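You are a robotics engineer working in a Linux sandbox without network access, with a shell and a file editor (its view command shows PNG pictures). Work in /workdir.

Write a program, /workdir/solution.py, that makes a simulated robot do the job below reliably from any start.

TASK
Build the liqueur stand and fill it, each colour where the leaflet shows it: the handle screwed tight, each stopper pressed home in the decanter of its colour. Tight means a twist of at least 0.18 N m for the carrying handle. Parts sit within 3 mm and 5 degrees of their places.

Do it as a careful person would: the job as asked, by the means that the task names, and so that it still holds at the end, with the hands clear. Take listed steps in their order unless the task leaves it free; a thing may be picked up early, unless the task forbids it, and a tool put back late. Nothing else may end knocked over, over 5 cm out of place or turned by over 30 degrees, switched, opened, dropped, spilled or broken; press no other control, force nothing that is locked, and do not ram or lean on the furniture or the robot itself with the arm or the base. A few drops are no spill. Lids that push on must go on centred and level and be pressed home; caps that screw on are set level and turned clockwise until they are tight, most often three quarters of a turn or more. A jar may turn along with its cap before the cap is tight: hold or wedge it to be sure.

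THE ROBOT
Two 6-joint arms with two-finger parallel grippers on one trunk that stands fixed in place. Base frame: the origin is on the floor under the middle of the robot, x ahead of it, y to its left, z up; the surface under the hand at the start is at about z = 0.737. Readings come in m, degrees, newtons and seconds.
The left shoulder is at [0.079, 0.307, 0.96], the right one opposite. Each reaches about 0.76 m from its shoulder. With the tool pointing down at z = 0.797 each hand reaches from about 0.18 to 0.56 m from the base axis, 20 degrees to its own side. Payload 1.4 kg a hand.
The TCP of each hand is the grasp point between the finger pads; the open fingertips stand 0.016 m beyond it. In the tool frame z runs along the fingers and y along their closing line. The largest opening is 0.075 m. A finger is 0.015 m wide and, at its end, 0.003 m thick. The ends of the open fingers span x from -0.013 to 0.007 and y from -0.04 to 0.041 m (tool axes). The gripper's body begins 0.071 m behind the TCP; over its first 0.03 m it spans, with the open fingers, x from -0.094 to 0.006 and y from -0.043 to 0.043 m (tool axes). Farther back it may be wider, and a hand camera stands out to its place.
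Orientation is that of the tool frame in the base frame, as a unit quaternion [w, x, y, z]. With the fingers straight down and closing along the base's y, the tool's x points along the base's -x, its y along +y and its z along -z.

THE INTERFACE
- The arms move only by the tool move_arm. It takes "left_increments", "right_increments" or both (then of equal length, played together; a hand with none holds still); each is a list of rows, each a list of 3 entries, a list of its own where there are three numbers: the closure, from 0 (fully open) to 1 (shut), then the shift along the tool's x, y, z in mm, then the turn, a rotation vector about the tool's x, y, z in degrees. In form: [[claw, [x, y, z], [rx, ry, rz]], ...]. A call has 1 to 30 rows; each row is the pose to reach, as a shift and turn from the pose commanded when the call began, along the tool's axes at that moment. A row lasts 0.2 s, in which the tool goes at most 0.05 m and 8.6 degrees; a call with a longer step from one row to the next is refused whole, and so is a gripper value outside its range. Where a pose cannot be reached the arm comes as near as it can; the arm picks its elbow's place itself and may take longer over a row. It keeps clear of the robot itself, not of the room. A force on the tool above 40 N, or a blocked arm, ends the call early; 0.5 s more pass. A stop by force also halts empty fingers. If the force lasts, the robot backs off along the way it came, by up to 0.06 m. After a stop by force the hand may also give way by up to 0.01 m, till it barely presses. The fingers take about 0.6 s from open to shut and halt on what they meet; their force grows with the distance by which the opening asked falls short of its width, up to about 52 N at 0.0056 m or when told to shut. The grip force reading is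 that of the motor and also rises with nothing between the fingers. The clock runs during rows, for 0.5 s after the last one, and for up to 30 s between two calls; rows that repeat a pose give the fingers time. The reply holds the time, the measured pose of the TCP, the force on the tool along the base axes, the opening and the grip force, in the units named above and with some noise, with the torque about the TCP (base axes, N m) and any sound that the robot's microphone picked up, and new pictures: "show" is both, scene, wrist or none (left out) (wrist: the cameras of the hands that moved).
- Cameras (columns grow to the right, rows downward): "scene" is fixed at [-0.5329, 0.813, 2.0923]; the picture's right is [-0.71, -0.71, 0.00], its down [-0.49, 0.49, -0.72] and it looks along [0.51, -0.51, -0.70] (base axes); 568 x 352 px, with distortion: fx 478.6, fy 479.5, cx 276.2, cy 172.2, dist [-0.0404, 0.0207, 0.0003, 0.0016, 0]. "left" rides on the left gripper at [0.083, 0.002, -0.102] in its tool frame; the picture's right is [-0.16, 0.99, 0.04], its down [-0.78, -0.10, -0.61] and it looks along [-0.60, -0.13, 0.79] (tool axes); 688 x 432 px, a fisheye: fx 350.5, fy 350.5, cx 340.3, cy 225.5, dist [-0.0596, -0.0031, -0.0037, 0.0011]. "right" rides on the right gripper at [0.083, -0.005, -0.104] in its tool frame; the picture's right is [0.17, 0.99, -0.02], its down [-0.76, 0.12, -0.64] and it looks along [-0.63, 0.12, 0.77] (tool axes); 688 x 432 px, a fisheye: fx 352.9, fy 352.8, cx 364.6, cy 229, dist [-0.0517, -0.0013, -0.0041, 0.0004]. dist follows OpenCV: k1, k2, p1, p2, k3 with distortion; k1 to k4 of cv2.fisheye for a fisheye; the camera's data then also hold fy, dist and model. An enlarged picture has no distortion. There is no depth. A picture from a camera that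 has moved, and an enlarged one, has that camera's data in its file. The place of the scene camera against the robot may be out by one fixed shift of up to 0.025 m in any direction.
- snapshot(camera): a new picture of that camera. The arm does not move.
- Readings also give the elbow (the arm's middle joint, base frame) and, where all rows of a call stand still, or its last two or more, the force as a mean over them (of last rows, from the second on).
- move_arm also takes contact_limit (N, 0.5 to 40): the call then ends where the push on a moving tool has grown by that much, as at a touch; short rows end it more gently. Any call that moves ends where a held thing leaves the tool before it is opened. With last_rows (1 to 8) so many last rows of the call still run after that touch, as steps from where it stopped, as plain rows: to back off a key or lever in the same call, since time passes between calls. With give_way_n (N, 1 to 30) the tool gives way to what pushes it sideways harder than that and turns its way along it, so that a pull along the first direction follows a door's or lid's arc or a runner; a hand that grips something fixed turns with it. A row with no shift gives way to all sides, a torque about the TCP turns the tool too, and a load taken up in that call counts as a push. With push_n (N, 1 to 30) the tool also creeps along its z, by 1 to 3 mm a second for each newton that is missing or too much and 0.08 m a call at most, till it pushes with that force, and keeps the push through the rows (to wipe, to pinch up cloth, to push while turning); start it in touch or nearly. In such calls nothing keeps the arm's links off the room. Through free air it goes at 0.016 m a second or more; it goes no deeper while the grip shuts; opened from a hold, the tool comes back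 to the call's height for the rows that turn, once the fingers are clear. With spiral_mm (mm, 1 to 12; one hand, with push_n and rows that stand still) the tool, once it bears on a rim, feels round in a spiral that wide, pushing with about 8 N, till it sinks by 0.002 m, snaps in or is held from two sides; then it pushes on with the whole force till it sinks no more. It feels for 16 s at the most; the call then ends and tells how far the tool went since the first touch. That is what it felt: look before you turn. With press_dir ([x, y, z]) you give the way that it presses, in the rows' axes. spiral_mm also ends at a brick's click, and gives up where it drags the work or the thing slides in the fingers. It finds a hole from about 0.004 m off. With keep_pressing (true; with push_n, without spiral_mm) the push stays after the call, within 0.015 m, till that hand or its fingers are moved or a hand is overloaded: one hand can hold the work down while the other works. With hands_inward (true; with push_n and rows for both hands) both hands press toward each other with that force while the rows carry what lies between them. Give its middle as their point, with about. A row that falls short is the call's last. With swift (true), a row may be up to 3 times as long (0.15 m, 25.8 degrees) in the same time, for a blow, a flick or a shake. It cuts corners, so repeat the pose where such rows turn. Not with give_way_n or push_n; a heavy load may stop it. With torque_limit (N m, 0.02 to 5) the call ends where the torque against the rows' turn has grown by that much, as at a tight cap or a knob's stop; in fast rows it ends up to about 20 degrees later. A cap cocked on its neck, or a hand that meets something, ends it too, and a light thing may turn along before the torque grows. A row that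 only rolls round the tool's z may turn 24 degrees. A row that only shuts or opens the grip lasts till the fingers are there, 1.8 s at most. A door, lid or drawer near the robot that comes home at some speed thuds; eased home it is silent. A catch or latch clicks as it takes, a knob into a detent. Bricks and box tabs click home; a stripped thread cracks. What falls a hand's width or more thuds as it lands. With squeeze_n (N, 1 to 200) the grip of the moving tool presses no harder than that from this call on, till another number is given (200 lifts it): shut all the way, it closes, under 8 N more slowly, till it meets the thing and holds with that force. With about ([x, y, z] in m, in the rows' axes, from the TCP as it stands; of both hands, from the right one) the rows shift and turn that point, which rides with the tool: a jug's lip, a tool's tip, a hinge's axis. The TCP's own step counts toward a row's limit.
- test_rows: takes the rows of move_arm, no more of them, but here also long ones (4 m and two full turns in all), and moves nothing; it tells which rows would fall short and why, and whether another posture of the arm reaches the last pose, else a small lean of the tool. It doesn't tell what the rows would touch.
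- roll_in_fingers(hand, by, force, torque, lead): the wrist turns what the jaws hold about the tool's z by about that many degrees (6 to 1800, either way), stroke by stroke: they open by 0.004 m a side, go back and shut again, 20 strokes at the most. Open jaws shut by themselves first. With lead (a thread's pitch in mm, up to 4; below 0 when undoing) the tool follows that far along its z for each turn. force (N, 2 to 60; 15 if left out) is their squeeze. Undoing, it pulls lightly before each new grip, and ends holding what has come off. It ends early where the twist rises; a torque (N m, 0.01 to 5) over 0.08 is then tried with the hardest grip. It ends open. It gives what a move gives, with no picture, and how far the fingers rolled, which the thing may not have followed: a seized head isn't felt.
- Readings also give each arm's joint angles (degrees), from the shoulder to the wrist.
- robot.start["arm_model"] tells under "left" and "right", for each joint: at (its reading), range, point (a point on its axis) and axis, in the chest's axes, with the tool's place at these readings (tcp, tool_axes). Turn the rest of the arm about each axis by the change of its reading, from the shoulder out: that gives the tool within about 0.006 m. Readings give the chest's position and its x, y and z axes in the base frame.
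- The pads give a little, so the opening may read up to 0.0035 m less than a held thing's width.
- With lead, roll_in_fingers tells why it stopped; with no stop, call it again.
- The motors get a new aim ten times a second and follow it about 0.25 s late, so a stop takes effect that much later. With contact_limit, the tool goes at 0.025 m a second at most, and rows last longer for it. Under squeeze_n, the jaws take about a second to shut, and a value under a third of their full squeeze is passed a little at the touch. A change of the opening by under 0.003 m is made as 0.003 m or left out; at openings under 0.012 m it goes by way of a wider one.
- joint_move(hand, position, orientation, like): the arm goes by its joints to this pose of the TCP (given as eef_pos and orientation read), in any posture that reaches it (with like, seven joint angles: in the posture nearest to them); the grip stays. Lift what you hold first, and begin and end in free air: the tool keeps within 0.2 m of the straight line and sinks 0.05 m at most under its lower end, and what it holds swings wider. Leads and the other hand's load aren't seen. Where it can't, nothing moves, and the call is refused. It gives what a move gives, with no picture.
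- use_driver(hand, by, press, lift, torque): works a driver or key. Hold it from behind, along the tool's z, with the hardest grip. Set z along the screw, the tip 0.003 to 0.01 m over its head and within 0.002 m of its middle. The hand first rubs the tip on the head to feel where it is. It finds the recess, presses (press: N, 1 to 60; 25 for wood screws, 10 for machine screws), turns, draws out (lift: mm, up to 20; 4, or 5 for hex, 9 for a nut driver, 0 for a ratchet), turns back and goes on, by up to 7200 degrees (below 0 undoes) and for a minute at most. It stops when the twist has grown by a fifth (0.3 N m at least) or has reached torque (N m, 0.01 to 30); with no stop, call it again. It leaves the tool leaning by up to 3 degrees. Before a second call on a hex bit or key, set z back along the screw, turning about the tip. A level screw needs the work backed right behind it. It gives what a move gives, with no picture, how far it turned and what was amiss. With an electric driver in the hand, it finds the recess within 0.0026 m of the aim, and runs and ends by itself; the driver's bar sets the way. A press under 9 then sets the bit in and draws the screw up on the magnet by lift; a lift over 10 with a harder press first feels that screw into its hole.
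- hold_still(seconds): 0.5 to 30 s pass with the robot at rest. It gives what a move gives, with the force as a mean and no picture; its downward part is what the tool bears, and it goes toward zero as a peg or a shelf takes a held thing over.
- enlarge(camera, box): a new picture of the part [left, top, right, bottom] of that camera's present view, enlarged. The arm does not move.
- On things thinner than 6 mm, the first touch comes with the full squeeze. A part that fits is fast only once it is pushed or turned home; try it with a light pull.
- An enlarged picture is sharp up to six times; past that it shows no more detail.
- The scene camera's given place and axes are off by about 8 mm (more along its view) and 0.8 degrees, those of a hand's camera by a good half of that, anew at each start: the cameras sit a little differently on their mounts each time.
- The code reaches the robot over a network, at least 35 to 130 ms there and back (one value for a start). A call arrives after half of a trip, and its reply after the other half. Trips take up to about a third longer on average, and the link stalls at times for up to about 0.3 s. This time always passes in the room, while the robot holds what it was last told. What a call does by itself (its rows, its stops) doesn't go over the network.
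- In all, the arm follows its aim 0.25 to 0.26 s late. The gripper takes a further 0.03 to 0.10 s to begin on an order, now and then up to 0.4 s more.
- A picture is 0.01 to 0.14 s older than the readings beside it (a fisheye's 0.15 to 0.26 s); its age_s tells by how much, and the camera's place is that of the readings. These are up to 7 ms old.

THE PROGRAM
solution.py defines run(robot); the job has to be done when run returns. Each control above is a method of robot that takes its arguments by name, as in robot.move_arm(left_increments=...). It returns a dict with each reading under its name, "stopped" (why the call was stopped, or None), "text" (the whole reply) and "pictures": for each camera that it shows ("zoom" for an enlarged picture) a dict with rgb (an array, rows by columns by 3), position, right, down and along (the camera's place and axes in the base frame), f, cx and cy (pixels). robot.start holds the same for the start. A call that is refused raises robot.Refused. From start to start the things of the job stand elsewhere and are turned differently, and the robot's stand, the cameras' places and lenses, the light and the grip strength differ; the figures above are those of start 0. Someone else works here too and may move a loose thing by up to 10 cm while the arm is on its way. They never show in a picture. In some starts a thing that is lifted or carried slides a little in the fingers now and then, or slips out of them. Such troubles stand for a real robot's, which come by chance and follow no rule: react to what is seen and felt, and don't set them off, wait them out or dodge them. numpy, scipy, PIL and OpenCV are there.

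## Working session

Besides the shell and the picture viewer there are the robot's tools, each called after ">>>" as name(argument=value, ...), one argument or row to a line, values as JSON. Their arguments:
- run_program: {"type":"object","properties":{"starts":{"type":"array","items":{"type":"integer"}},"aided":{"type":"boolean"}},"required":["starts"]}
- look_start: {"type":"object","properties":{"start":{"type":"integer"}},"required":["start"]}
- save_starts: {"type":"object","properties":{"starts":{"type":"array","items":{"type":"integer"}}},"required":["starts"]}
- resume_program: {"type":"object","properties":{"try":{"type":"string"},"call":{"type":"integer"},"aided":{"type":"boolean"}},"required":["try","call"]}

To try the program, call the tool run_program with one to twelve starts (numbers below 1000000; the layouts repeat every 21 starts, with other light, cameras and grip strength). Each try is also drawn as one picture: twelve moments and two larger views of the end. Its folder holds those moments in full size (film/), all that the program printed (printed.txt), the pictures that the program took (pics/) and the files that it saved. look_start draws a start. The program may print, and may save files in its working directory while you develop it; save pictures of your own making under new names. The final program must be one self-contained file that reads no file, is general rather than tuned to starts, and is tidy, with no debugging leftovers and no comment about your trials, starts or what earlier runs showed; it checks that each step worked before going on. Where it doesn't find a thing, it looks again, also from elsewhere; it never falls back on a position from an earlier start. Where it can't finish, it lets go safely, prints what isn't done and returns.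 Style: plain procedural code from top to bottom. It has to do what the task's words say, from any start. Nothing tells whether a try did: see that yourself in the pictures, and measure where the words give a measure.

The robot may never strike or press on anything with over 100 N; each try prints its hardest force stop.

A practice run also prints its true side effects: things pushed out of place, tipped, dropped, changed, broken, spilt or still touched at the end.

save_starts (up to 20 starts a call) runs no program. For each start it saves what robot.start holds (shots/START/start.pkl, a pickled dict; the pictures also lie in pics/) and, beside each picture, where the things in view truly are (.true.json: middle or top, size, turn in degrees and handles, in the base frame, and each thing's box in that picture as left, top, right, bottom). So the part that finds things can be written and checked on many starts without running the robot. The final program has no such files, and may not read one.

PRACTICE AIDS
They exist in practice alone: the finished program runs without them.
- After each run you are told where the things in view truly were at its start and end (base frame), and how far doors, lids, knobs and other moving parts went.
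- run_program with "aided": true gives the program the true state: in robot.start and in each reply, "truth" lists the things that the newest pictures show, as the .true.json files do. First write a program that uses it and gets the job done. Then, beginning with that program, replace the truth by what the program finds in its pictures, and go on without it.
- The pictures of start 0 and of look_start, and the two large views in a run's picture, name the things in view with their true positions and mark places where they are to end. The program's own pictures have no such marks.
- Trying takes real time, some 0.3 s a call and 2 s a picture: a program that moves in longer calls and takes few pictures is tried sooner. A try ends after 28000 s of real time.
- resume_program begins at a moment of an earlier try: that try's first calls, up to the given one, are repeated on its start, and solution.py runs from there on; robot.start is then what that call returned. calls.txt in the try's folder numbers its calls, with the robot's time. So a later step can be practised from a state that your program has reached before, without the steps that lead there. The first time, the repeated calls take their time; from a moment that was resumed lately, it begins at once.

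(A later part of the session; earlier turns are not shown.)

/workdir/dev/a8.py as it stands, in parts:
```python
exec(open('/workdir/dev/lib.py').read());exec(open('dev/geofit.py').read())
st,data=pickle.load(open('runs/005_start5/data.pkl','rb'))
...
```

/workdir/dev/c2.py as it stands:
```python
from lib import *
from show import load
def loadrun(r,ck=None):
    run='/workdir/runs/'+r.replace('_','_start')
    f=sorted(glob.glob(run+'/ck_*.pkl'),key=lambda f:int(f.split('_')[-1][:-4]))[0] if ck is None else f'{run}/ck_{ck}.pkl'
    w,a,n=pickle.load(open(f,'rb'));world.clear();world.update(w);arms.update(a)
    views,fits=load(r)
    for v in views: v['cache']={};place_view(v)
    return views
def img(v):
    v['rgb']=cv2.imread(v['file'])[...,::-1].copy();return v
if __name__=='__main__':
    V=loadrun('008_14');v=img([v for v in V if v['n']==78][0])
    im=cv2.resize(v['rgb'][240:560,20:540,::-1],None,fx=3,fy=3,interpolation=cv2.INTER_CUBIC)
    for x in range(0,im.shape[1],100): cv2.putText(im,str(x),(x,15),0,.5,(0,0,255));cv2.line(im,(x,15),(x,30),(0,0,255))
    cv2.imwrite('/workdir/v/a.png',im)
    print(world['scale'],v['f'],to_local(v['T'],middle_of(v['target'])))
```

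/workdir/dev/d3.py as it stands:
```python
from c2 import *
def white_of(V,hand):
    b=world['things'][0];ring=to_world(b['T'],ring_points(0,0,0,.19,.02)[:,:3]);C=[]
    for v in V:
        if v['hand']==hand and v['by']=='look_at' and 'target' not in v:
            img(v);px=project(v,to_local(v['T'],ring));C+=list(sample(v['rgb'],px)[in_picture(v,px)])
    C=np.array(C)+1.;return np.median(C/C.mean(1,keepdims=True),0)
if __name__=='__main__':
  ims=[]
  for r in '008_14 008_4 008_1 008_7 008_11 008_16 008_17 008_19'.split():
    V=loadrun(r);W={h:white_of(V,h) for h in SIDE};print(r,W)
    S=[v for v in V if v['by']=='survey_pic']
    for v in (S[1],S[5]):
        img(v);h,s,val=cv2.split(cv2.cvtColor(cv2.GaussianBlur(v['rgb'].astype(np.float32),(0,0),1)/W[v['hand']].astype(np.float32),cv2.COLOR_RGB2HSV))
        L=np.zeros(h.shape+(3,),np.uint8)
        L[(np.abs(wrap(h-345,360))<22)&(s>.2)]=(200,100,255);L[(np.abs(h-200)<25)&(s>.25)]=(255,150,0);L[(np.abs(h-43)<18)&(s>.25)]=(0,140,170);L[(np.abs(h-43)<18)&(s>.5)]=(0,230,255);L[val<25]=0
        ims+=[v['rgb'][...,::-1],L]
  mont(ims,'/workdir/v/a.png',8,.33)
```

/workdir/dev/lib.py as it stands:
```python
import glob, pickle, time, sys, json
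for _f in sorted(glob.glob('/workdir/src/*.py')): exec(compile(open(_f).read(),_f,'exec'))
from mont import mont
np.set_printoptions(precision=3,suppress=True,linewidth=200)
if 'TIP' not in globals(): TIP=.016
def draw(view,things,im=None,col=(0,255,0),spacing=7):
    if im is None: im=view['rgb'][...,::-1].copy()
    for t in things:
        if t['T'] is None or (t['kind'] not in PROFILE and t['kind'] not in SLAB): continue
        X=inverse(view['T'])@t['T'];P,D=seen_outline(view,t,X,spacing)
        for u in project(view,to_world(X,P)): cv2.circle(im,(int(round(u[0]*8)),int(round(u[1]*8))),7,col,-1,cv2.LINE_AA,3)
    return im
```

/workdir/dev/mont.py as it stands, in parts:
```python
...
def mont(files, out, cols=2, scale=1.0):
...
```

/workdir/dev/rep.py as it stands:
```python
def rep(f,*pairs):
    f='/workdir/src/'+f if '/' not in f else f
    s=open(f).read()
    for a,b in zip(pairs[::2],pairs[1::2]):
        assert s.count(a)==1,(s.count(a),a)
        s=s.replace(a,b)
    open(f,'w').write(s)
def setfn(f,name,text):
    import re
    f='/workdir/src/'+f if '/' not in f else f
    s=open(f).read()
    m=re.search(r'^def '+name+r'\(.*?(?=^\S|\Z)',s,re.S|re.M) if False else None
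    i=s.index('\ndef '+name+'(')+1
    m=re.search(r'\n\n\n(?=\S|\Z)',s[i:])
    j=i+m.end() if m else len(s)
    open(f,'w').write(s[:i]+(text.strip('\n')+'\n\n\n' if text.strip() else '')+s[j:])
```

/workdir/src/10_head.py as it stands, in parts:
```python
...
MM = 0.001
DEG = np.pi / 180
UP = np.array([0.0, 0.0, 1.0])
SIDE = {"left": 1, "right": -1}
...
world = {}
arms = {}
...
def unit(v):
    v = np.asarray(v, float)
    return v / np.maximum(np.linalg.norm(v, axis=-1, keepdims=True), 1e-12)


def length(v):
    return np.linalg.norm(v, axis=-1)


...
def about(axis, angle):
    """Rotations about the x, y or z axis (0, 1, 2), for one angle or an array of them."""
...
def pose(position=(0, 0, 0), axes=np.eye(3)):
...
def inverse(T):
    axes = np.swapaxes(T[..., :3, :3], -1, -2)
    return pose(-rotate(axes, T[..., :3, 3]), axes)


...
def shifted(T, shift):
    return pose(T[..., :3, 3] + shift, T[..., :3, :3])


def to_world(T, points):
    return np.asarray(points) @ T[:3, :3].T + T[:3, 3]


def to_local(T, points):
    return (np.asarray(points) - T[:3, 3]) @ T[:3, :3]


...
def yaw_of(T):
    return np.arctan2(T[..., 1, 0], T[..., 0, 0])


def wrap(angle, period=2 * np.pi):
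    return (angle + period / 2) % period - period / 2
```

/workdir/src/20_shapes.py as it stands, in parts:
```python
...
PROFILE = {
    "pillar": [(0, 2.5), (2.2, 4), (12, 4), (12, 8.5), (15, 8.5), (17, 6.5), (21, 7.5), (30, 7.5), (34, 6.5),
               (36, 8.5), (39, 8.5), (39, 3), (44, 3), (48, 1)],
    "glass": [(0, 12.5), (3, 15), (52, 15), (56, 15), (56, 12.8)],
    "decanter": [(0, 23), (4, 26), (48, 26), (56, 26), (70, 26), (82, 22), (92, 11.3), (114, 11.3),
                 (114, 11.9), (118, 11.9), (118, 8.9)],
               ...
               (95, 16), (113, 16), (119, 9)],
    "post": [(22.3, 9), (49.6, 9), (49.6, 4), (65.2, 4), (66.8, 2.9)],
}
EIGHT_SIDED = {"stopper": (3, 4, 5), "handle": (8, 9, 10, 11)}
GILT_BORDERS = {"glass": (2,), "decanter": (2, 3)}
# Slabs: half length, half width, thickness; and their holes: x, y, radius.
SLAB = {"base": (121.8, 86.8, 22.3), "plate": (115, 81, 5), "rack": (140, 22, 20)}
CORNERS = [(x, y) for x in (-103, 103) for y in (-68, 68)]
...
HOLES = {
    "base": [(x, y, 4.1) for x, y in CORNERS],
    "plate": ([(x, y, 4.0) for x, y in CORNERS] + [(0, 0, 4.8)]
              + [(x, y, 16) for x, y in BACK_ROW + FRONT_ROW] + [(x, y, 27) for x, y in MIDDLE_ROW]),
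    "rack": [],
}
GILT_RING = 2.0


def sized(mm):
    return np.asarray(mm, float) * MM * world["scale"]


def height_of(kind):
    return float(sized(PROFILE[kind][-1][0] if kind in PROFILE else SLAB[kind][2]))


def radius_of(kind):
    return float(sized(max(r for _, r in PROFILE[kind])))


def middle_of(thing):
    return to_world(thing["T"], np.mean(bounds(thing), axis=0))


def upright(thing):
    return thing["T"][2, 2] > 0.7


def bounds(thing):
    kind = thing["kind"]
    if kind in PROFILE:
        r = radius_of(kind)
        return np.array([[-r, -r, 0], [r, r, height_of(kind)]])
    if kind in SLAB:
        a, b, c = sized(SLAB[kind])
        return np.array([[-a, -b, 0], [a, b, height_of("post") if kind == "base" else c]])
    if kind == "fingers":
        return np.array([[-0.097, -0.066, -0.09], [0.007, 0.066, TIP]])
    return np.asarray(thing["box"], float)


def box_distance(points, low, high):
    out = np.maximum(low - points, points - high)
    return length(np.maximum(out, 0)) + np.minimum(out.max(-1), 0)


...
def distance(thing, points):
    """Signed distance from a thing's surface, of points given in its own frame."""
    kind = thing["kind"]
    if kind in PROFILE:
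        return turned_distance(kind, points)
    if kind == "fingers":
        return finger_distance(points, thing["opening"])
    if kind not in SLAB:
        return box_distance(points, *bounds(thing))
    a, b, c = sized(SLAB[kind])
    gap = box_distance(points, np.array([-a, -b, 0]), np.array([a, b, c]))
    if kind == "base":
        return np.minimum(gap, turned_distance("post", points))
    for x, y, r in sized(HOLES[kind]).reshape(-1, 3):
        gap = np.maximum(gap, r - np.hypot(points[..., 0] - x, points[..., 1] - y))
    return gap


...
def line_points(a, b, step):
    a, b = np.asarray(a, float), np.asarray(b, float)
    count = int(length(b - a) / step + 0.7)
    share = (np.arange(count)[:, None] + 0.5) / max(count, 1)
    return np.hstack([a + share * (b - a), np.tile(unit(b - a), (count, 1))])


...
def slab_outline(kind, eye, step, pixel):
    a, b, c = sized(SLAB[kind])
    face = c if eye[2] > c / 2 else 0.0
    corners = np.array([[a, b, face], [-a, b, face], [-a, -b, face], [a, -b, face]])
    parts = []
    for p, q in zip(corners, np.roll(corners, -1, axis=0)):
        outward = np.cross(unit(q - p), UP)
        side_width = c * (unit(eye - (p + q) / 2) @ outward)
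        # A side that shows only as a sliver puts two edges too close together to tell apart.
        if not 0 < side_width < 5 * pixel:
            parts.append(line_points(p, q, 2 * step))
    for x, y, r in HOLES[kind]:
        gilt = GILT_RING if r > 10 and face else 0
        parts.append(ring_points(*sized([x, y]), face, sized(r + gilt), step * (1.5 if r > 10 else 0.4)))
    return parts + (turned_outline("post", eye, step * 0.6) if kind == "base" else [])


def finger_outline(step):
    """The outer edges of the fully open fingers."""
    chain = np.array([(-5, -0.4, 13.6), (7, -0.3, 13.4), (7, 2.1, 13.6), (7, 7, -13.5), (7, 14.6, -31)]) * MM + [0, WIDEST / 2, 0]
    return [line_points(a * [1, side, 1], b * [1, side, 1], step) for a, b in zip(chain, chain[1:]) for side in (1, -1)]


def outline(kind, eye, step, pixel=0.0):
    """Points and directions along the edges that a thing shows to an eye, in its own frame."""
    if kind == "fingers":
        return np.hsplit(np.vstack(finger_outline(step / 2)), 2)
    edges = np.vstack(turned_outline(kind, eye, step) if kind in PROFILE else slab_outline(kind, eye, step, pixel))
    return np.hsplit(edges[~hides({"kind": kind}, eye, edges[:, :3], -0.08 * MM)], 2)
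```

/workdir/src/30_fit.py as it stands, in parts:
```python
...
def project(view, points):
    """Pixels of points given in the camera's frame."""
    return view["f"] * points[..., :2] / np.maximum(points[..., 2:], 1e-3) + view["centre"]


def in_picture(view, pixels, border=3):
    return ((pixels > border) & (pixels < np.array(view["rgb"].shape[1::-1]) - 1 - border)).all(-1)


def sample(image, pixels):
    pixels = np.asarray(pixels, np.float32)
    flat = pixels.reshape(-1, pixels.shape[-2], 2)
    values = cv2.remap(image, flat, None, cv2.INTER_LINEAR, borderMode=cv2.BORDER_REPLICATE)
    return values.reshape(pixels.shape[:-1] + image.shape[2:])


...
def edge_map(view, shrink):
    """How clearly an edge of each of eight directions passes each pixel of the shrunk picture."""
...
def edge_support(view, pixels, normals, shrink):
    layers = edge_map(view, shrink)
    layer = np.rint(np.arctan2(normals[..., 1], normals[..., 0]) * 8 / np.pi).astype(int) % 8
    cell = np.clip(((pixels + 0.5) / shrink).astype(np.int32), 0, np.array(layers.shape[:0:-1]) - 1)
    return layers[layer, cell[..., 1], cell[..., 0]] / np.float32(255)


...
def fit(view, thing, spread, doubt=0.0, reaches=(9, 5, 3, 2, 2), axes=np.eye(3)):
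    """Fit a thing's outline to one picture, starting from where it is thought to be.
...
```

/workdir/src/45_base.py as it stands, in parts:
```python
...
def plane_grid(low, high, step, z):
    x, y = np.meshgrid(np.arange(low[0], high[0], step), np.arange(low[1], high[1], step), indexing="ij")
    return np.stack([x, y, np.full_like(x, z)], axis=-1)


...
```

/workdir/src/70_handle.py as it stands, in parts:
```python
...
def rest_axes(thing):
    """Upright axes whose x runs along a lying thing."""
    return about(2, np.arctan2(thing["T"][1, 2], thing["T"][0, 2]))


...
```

View /workdir/v/a.png

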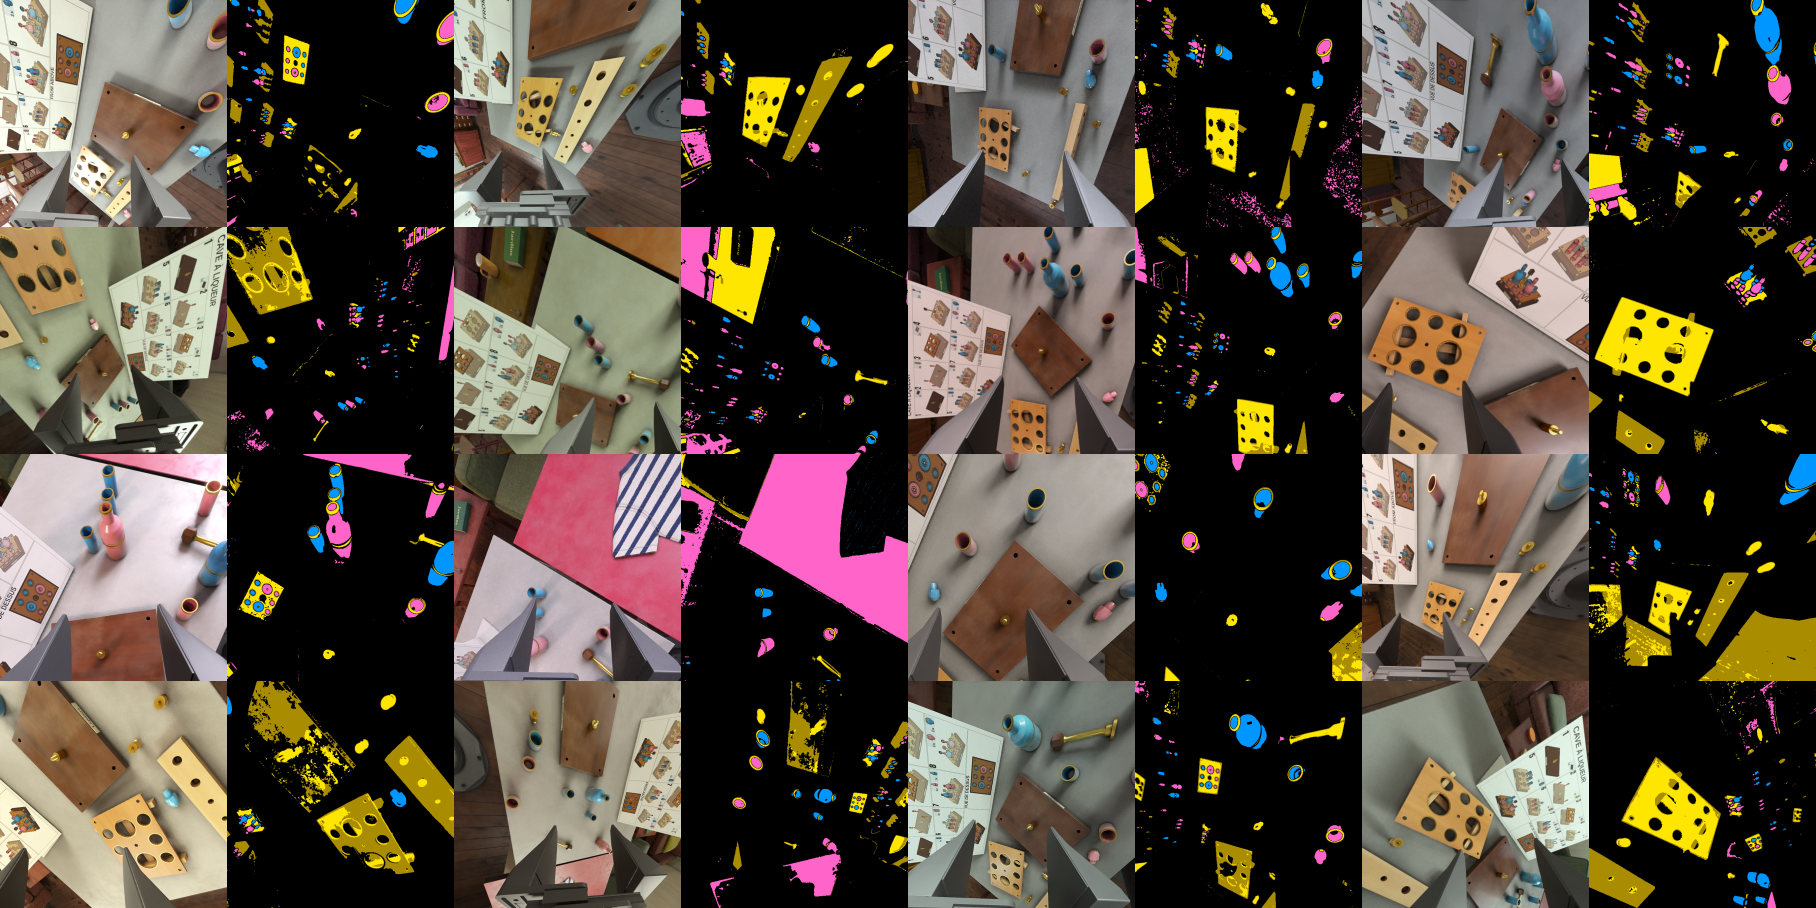

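```bash
cd /workdir/dev && cat > /tmp/p.py <<'E'
import sys;sys.path.insert(0,'/workdir/dev')
from rep import *
rep('20_shapes.py','''(65.2, 4), (66.8, 2.9)],
}''','''(65.2, 4), (66.8, 2.9)],
    "rest": [(0, 106), (22.5, 106)],
}''','''"rack": (140, 22, 20)}''','''"rack": (141, 23, 20), "tipped rack": (141, 10, 46)}''',
'''    "rack": [],
}
GILT_RING = 2.0
''','''}
GILT_RING = 2.0

# The leaflet leans back from its lower edge. On it, in metres: its corners, and the plan of the stand.
SHEET = pose(axes=about(0, 60 * DEG))
SHEET_CORNERS = np.array([(-0.215, 0.003, 0), (0.215, 0.003, 0), (0.215, 0.313, 0), (-0.215, 0.313, 0)])
PLAN = SHEET @ pose((0.103, 0.051, 0))
PLAN_SCALE = 0.397 * MM
''',
'''    if kind == "fingers":
        return np.array([[-0.097''','''    if kind == "leaflet":
        return to_world(SHEET, SHEET_CORNERS[::2])
    if kind == "fingers":
        return np.array([[-0.097''',
'''    if kind not in SLAB:
        return box''','''    if kind == "leaflet":
        return np.maximum(box_distance(points, *bounds(thing)), points @ SHEET[:3, 2])
    if kind not in SLAB:
        return box''',
'sized(HOLES[kind]).reshape','sized(HOLES.get(kind, [])).reshape','for x, y, r in HOLES[kind]:','for x, y, r in HOLES.get(kind, []):',
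'''def outline(kind, eye''','''def on_plan(spots):
    """Where spots of the stand are drawn, in the leaflet's frame."""
    return to_world(PLAN, np.asarray(spots, float) @ np.eye(2, 3) * PLAN_SCALE)


def leaflet_outline(step):
    plan = on_plan(np.array([(-1, -1), (1, -1), (1, 1), (-1, 1)]) * SLAB["base"][:2])
    return [line_points(a, b, gap) for corners, gap in ((to_world(SHEET, SHEET_CORNERS), 3 * step), (plan, 0.7 * step))
            for a, b in zip(corners, np.roll(corners, 1, axis=0))]


def outline(kind, eye''',
'''    if kind == "fingers":
        return np.hsplit(np.vstack(finger_outline(step / 2)), 2)
''','''    if kind in ("fingers", "leaflet"):
        return np.hsplit(np.vstack(finger_outline(step / 2) if kind == "fingers" else leaflet_outline(step)), 2)
''')
E
python3 /tmp/p.py; cat > ../src/50_find.py <<'E'
# ---------------------------------------------------------------- finding things in a picture

# Hue and how far it may stray, in degrees, and the least saturation.
TINTS = {"pink": (348, 24, 0.17), "blue": (200, 30, 0.2), "brass": (46, 15, 0.38), "wood": (36, 20, 0.2)}
OPALINE = ("pink", "blue")
# What is looked for, large things first: how many there are, and their tints.
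STOCK = {"leaflet": (1, ("wood",)), "plate": (1, ("wood",)), "rack": (1, ("wood",)), "decanter": (2, OPALINE),
         "glass": (6, OPALINE), "handle": (1, ("brass",)), "stopper": (2, OPALINE), "pillar": (4, ("brass",))}
GOOD_MATCH = 0.5


def sort_of(thing):
    return thing["kind"].split()[-1]


def has_tint(view, tint):
    """Which pixels have that tint once the colour of the light is taken out."""
    if "hues" not in view["cache"]:
        even = cv2.GaussianBlur(view["rgb"].astype(np.float32), (0, 0), 1.0) / np.float32(arms[view["hand"]]["white"])
        view["cache"]["hues"] = cv2.split(cv2.cvtColor(even, cv2.COLOR_RGB2HSV))
    (hue, saturation, value), (middle, stray, least) = view["cache"]["hues"], TINTS[tint]
    return ((np.abs(wrap(hue - middle, 360)) < stray) & (saturation > least) & (value > 22)).astype(np.uint8)


def probes(kind):
    """Points of a thing that show its tint from any side."""
    if kind in PROFILE:
        return np.outer([0.45, 0.3, 0.7], UP) * height_of(kind)
    spots = np.array([(28, 36), (-28, -36), (-92, 40), (92, -40), (92, 40), (-92, -40)])
    if kind == "leaflet":
        return on_plan(spots)
    return sized([(x, y, SLAB[kind][2]) for x, y in spots * ((1, 1) if kind == "plate" else (1.4, 0.15))])


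def silhouette(view, thing):
    X = inverse(view["T"]) @ thing["T"]
    points = to_world(X, outline(thing["kind"], inverse(X)[:3, 3], 4 * MM)[0])
    pixels = project(view, points[points[:, 2] > 0.03])
    mask = np.zeros(view["rgb"].shape[:2], np.uint8)
    return cv2.fillConvexPoly(mask, cv2.convexHull(pixels.astype(np.int32)), 1) if len(pixels) > 2 else mask


def tint_of(view, thing):
    """Which of its possible tints a thing shows most, and on what share of it."""
    inside = silhouette(view, thing)
    return max((np.sum(has_tint(view, tint) & inside) / (inside.sum() + 1), tint) for tint in STOCK[sort_of(thing)][1])[::-1]


def unexplained(view, tints):
    """The pixels of these tints that belong to no known thing."""
    left = 0
    for tint in tints:
        known = np.zeros(view["rgb"].shape[:2], np.uint8)
        for thing in world["things"]:
            alike = thing.get("colour") == tint or not (tint in OPALINE or thing["kind"] == "base")
            if not thing.get("rough") and (alike or thing["kind"] == "leaflet"):
                known |= silhouette(view, thing)
        left = left | (has_tint(view, tint) & (1 - cv2.dilate(known, np.ones((7, 7), np.uint8))))
    return cv2.dilate(cv2.erode(left, np.ones((2, 2), np.uint8)), np.ones((7, 7), np.uint8))


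def ground(points):
    """The height of the table, or of the base or the plate, at these points."""
    heights = np.full(len(points), world["table"])
    for thing in world["things"]:
        if thing["kind"] in ("base", "plate") and "in hand" not in thing:
            a, b, c = sized(SLAB[thing["kind"]])
            inside = (np.abs(to_local(thing["T"], points)[:, :2]) < (a, b)).all(1)
            heights[inside] = np.maximum(heights[inside], thing["T"][2, 3] + c)
    return heights


def resting_poses(kind, lying, count):
    """Poses in which a thing rests on the plane z = 0, at so many turns about the vertical."""
    if lying:
        T = pose(UP * radius_of(kind), about(1, np.pi / 2))
    else:
        T = pose(UP * height_of("rest") * (kind == "plate"))
    T = shifted(T, -to_world(T, probes(kind)[0]) * [1, 1, 0])
    return pose(axes=about(2, np.arange(count) * 2 * np.pi / count)) @ T


def templates(kind):
    """A thing's outline from every ten degrees off its axis, as 64 points in random order."""
    if kind not in world["templates"]:
        eyes = 0.4 * about(1, np.linspace(2, 178, 19) * DEG * (kind in PROFILE)) @ UP
        edges = [np.hstack(outline(kind, eye + probes(kind)[0], 2.5 * MM)) for eye in eyes]
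        share = world["chance"].permutation(64) / 64
        world["templates"][kind] = np.float32([points[(share * len(points)).astype(int)] for points in edges])
    return world["templates"][kind]


def outline_support(view, kind, places, axes, count, shrink):
    """How well the first points of the outline lie on edges, for many poses in the camera's frame."""
    polar = np.zeros(len(places), int)
    if kind in PROFILE:
        sight, axis = unit(-places - axes @ probes(kind)[0]), axes[:, :, 2]
        polar = np.rint(np.arccos(np.clip((sight * axis).sum(1), -1, 1)) / (10 * DEG)).astype(int)
        across = unit(np.cross(axis, sight))
        axes = np.stack([np.cross(across, axis), across, axis], axis=2)
    edges, axes = templates(kind)[polar, :count], np.float32(np.swapaxes(axes, 1, 2))
    points, along = edges[..., :3] @ axes + np.float32(places[:, None]), edges[..., 3:] @ axes
    pixels = project(view, points)
    return np.where(in_picture(view, pixels), edge_support(view, pixels, np.cross(points, along), shrink), 0.12).mean(1)


def likely_poses(view, kind, lying, mask, middle, radius):
    """The resting poses near a point at which a kind of thing has its tint and its edges, with their scores."""
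    step = (3 if kind in PROFILE else 6) * MM
    cells = plane_grid(middle - radius, middle + radius, step, 0).reshape(-1, 3)
    cells[:, 2] = ground(cells) if kind in PROFILE else world["table"]
    turns = resting_poses(kind, lying, 120 if kind not in PROFILE else int(height_of(kind) / 0.0017) if lying else 1)
    turns = turns[np.abs(yaw_of(turns) + np.pi / 2) < 0.7] if kind == "leaflet" else turns[:60] if kind in SLAB else turns
    shrink = int(np.clip(0.6 * step * view["f"] / length(view["T"][:3, 3] - middle) + 0.5, 1, 8))
    flat = cv2.distanceTransform(np.uint8(edge_map(view, shrink).max(0) < 90), cv2.DIST_L2, 3)
    mask = mask & cv2.resize(np.uint8(flat < 14), mask.shape[::-1])

    def tinted(points):
        pixels = project(view, points)
        inside = in_picture(view, pixels) & (points[..., 2] > 0.03)
        columns, rows = np.moveaxis((pixels * inside[..., None]).astype(int), -1, 0)
        return inside & (mask[rows, columns] > 0), inside

    cells, turns = to_local(view["T"], cells), pose(axes=view["T"][:3, :3].T) @ turns
    cells = cells[tinted(cells + to_world(turns[0], probes(kind)[0]))[0]][:8000]
    misses = np.zeros((len(cells), len(turns)), int)
    for probe in probes(kind)[1:]:
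        good, inside = tinted(cells[:, None] + turns[:, :3, :3] @ probe + turns[:, :3, 3])
        misses += inside & ~good
    cell, which = np.nonzero(misses <= (kind not in PROFILE))
    for count, kept in ((6, 20000), (20, 2000), (64, 500)):
        score = outline_support(view, kind, cells[cell] + turns[which, :3, 3], turns[which, :3, :3], count, shrink)
        order = np.argsort(-score)[:kept]
        cell, which, score = cell[order], which[order], score[order]
    found = []
    while len(score) and score[0] > 0.26 and len(found) < (8 if kind in PROFILE else 2):
        found.append((score[0], {"kind": kind, "T": view["T"] @ shifted(turns[which[0]], cells[cell[0]])}))
        apart = length(cells[cell] - cells[cell[0]]) > 7 * step
        cell, which, score = cell[apart], which[apart], score[apart]
    return found


def level_axes(thing):
    """Upright axes whose x runs along a lying thing."""
    return about(2, np.arctan2(thing["T"][1, 2], thing["T"][0, 2]))


def best_fit(view, thing, spread, doubt, axes, flip=False):
    """Fit a thing from several first guesses: turned about its axis if eight-sided, and end for end."""
    before, best = thing["T"], None
    rolls = pose(axes=about(2, DEG * np.array([0, 15, 30] if thing["kind"] in EIGHT_SIDED else [0])))
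    if flip:
        rolls = np.vstack([rolls, pose(UP * height_of(thing["kind"]), about(0, np.pi)) @ rolls])
    sharp = view and view["f"] / length(view["T"][:3, 3] - middle_of(thing)) > 2500
    for T in before @ rolls if view else ():
        thing["T"] = T
        found = fit(view, thing, spread, doubt, (16, 9, 5, 3, 2, 2) if sharp else (7, 4, 2, 2), axes)
        if found and (best is None or found["match"] > best["match"]):
            best = found
    thing["T"] = before
    return best


def resting_fit(view, thing, doubt, flip=False):
    twist = (0.3, 0.3, 15) if upright(thing) else (15, 0.4, 10)
    return best_fit(view, thing, twist + (doubt / MM, doubt / MM, 1.0), doubt, level_axes(thing), flip and not upright(thing))


def guesses(view, sort, middle, radius):
    """Things of one sort that a picture seems to show besides the known ones, the likeliest first."""
    mask = unexplained(view, STOCK[sort][1])
    ways = [(sort, False)] + [(sort, True)] * (sort in PROFILE) + [("tipped rack", False)] * (sort == "rack")
    found = [entry for kind, lying in ways for entry in likely_poses(view, kind, lying, mask, middle, radius)]
    return sorted(found, key=lambda entry: -entry[0])


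E
cat > d4.py <<'E'
from d3 import *
ims=[]
for r in sys.argv[1:]:
    V=loadrun('008_'+r);truth=world['things'][2:];base=world['things'][0];world['templates']={}
    for h in SIDE: arms[h]['white']=white_of(V,h)
    for v in [v for v in V if v['by'] in('survey_pic','leaflet_pic')]:
        world['things']=[base];img(v);t=time.time()
        ray=v['T'][:3,:3]@[*(np.array([344,300])-v['centre'])/v['f'],1];mid=v['T'][:3,3]+ray*(world['table']-v['T'][2,3])/min(ray[2],-.6);mid[2]=world['table'];mid[0]=.55
        out=[];tg=0
        for sort in STOCK:
            t1=time.time();G=guesses(v,sort,mid,.36);tg+=time.time()-t1
            F=[(resting_fit(v,g,3*MM,True),s,g) for s,g in G[:10]];F=sorted([f for f in F if f[0]],key=lambda f:-f[0]['match'])
            for f,s,g in F:
                g['T']=f['T'];g['colour'],share=tint_of(v,g);sil=silhouette(v,g)
                if (unexplained(v,[g['colour']])&sil).sum()<.3*sil.sum() and sort!='leaflet': continue
                d=min([length(middle_of(g)-middle_of(x)) for x in truth if x['kind']==sort],default=0)
                ok=f['match']>.5
                if f['match']>.35 or 0<d<.02: out.append(f"{g['kind'][:3]}{'' if upright(g) else '_'} {s:.2f} {f['match']:.2f} {share:.1f}"+(' FAR' if d>.03 else ''))
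                if ok: world['things'].append(g)
        print(r,v['n'],f'{tg:.1f}/{time.time()-t:.1f}s',' | '.join(out))
        if len(world['things'])>1: ims.append(draw(v,world['things']))
        v['cache']={};del v['rgb']
mont(ims[:12],'/workdir/v/a.png',4,.65)
E
sed -i "s/(t\['kind'\] not in PROFILE and t\['kind'\] not in SLAB)/t.get('rough')/" lib.py; mv ../src/70_handle.py /workdir/dev/old70.py; python3 d4.py 14 4
```

```text
14 33 1.4/2.0s lea 0.31 0.43 0.5 | rac 0.40 0.41 0.9 | gla 0.70 0.93 0.6 | gla_ 0.27 0.49 0.8 FAR | gla_ 0.33 0.49 0.4 FAR | sto_ 0.56 0.78 0.9 FAR | pil 0.50 0.71 0.8 | pil 0.38 0.69 0.7 | pil 0.27 0.68 0.8
14 35 0.6/2.2s lea 0.59 0.89 0.2 | gla 0.80 0.98 0.6 | gla 0.42 0.96 0.6 | gla 0.46 0.83 0.5 | han_ 0.38 0.48 0.2 FAR | sto_ 0.47 0.70 0.9 FAR | pil 0.43 0.78 0.8 | pil 0.44 0.68 0.6 FAR | pil_ 0.27 0.37 0.2 FAR | pil_ 0.28 0.37 0.3 FAR
14 37 0.6/1.1s lea 0.48 0.91 0.1 | dec 0.69 0.90 0.8 | dec 0.61 0.81 0.8 | gla 0.66 0.89 0.7 | gla 0.65 0.88 0.6 | gla 0.65 0.86 0.6 | gla 0.71 0.86 0.5 | gla 0.60 0.81 0.5 | gla 0.52 0.68 0.6 | han_ 0.43 0.71 0.3
14 39 0.6/1.3s rac 0.29 0.78 0.4 | dec 0.67 0.97 0.9 | dec 0.60 0.74 0.7 | gla 0.74 0.90 0.6 | gla 0.34 0.90 0.3 | gla 0.57 0.88 0.4 | gla 0.70 0.87 0.7 | gla 0.61 0.84 0.5 | gla 0.70 0.76 0.6 | han_ 0.33 0.68 0.2 | sto_ 0.47 0.83 0.9 FAR
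14 41 0.6/0.9s lea 0.57 0.79 0.2 | pil 0.42 0.71 0.8 | pil 0.42 0.63 0.6 FAR | pil_ 0.32 0.56 0.3 FAR | pil_ 0.27 0.37 0.3 FAR | pil_ 0.26 0.35 0.8 FAR
14 66 1.6/2.9s lea 0.28 0.36 0.4 | tip 0.60 0.62 0.6 | rac 0.75 0.59 1.0 | han_ 0.29 0.63 0.3 FAR | han_ 0.32 0.43 0.4 FAR | han_ 0.29 0.37 0.5 FAR | han_ 0.28 0.36 0.8 FAR | sto_ 0.40 0.76 0.8 | pil 0.41 0.67 0.8 | pil 0.49 0.65 0.9 | pil_ 0.34 0.63 0.8 | pil 0.47 0.63 0.9 | pil_ 0.32 0.46 0.6 FAR | pil_ 0.28 0.44 0.6 FAR | pil_ 0.28 0.41 0.7 FAR | pil_ 0.33 0.37 0.6 FAR
14 68 1.0/1.9s pla 0.61 0.62 0.9 | rac 0.59 0.98 1.0 | gla_ 0.30 0.52 0.3 FAR | gla_ 0.39 0.52 0.2 FAR | sto_ 0.43 0.69 0.9 | pil 0.47 0.85 0.9 | pil 0.38 0.75 0.9 | pil 0.43 0.72 0.9
14 70 1.2/1.6s gla_ 0.38 0.58 0.7 FAR | gla_ 0.28 0.56 0.4 FAR | gla_ 0.26 0.50 0.3 FAR | gla_ 0.36 0.48 0.4 FAR | gla_ 0.27 0.39 0.6 FAR | sto_ 0.27 0.41 0.5 FAR
14 72 1.0/1.4s gla_ 0.32 0.56 0.8 FAR | gla_ 0.32 0.51 0.5 FAR | gla_ 0.33 0.49 0.3 FAR
14 74 0.4/0.5s lea 0.59 0.68 0.2 | lea 0.29 0.43 0.2 | rac 0.29 0.44 0.8 | tip 0.32 0.41 0.7
4 31 1.1/2.0s lea 0.28 0.39 0.3 | pla 0.39 0.84 0.8 | tip 0.65 0.97 0.9 | rac 0.56 0.79 0.9 | gla 0.57 0.90 0.7 | gla 0.56 0.73 0.7 | gla 0.61 0.67 0.6 | gla_ 0.42 0.54 0.7 FAR | gla_ 0.26 0.44 0.7 FAR | sto_ 0.42 0.79 0.8 FAR | sto_ 0.39 0.62 0.8 | pil 0.36 0.62 0.7 | pil 0.40 0.56 0.7 | pil 0.34 0.56 0.5
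4 33 0.8/2.1s lea 0.27 0.38 0.3 | pla 0.57 0.93 0.9 | rac 0.28 0.97 0.9 | rac 0.27 0.68 0.2 | tip 0.54 0.56 0.8 | gla 0.61 0.89 0.6 | gla 0.55 0.71 0.7 | gla_ 0.32 0.51 0.4 FAR | gla_ 0.39 0.50 0.2 FAR | gla_ 0.35 0.45 0.3 FAR | gla 0.34 0.44 0.3 FAR | sto_ 0.35 0.86 0.6 FAR | sto_ 0.41 0.70 0.9 | sto_ 0.30 0.50 0.7 FAR | sto_ 0.26 0.45 0.3 FAR | pil 0.44 0.75 0.8 | pil 0.40 0.73 0.7 | pil 0.41 0.60 0.8
4 35 1.2/1.3s pla 0.43 0.92 0.9 | pil 0.48 0.74 0.8 | pil 0.45 0.63 0.8
4 37 0.8/1.0s tip 0.34 0.67 0.9 | tip 0.28 0.35 0.2 | pil 0.43 0.74 0.8 | pil 0.45 0.70 0.8
4 39 0.5/0.8s lea 0.77 0.98 0.1 | gla 0.54 0.76 0.5 | han_ 0.36 0.73 0.3 | pil 0.49 0.75 0.8 | pil 0.27 0.60 0.6 FAR
4 64 0.7/1.3s tip 0.45 0.37 0.6 | gla 0.67 0.87 0.7 | gla 0.62 0.81 0.7 | gla 0.54 0.79 0.5 | sto_ 0.43 0.77 1.0 FAR | sto_ 0.33 0.54 0.5 | pil 0.34 0.70 0.6
4 66 0.6/1.4s lea 0.60 0.88 0.2 | dec 0.37 0.75 0.8 | dec 0.40 0.72 0.8 | gla 0.51 0.88 0.4 | gla 0.55 0.87 0.4 | gla 0.71 0.83 0.6 | gla 0.56 0.68 0.7 | han_ 0.39 0.64 0.3 | sto_ 0.39 0.72 1.0 FAR | pil 0.38 0.80 0.5
4 68 0.7/1.4s dec 0.55 0.79 0.7 | dec 0.56 0.78 0.7 | dec 0.29 0.46 0.2 FAR | dec_ 0.28 0.35 0.1 FAR | gla 0.52 0.75 0.3 | gla 0.46 0.71 0.8 | gla_ 0.28 0.36 0.7 FAR | sto_ 0.29 0.39 0.1 FAR | sto_ 0.27 0.38 0.1 FAR
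4 70 0.7/1.0s dec 0.45 0.69 0.8 | dec_ 0.27 0.45 0.2 FAR | gla_ 0.38 0.36 0.7 FAR | sto_ 0.26 0.45 0.2 FAR
4 72 0.5/1.0s lea 0.73 0.97 0.1 | gla 0.55 0.76 0.7 | han_ 0.45 0.78 0.4 | pil_ 0.27 0.41 0.1 FAR | pil 0.27 0.40 0.2 FAR
```

View /workdir/v/a.png

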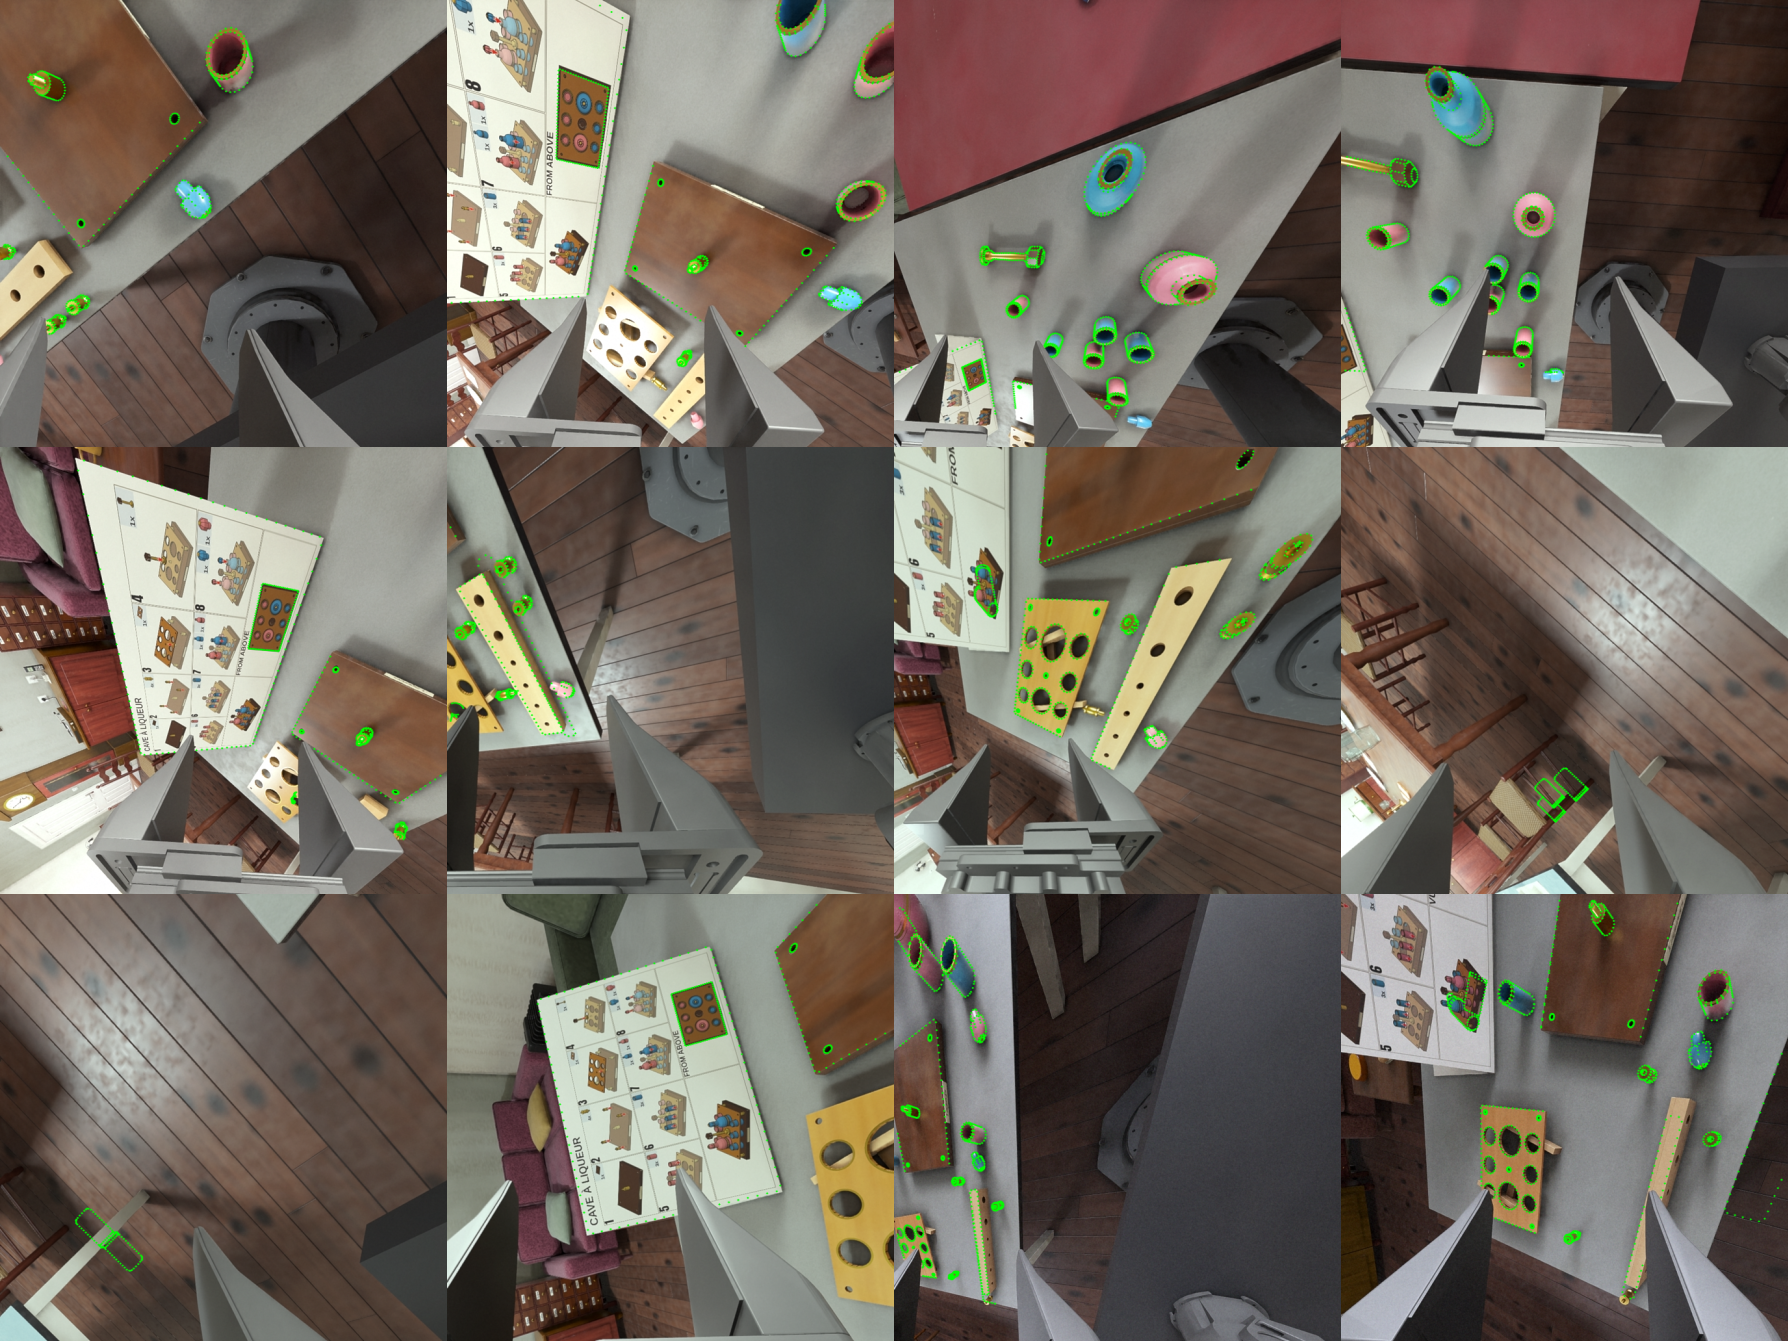

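```bash
cd /workdir/dev && cat > d5.py <<'E'
from d3 import *
ims=[]
for r,n,k in(('14',68,'rack'),('14',66,'rack'),('4',31,'tipped rack'),('4',37,'tipped rack'),('4',33,'tipped rack')):
    V=loadrun('008_'+r);base=world['things'][0];world['templates']={};world['things']=[base]
    for h in SIDE: arms[h]['white']=white_of(V,h)
    v=img([v for v in V if v['n']==n][0])
    if n in(68,31):
        g=[g for s,g in guesses(v,'rack',np.array([.45,.2,world['table']]),.3) if g['kind']==k][0];g['T']=resting_fit(v,g,.003)['T']
    X=inverse(v['T'])@g['T'];C=project(v,to_world(X,list(itertools.product(*bounds(g).T))));im=cv2.resize(v['rgb'][...,::-1],None,fx=2,fy=2)
    for i,j in itertools.combinations(range(8),2):
        if bin(i^j).count('1')==1: cv2.line(im,tuple((C[i]*2+.5).astype(int)),tuple((C[j]*2+.5).astype(int)),(0,255,0),1)
    a,b=np.maximum(C.min(0)*2-20,0).astype(int),(C.max(0)*2+20).astype(int);ims.append(im[a[1]:b[1],a[0]:b[0]][:760,:500])
    if n==68:
        x,y=np.meshgrid(np.arange(-150,150,.25),np.arange(-30,30,.25));im=sample(v['rgb'],project(v,to_world(X,sized(np.stack([x,y,0*x+20],-1)))))[...,::-1].copy();cv2.imwrite('/workdir/v/b.png',im)
mont(ims,'/workdir/v/a.png',5,.8)
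E
python3 d5.py
```

```text
(no output)
```

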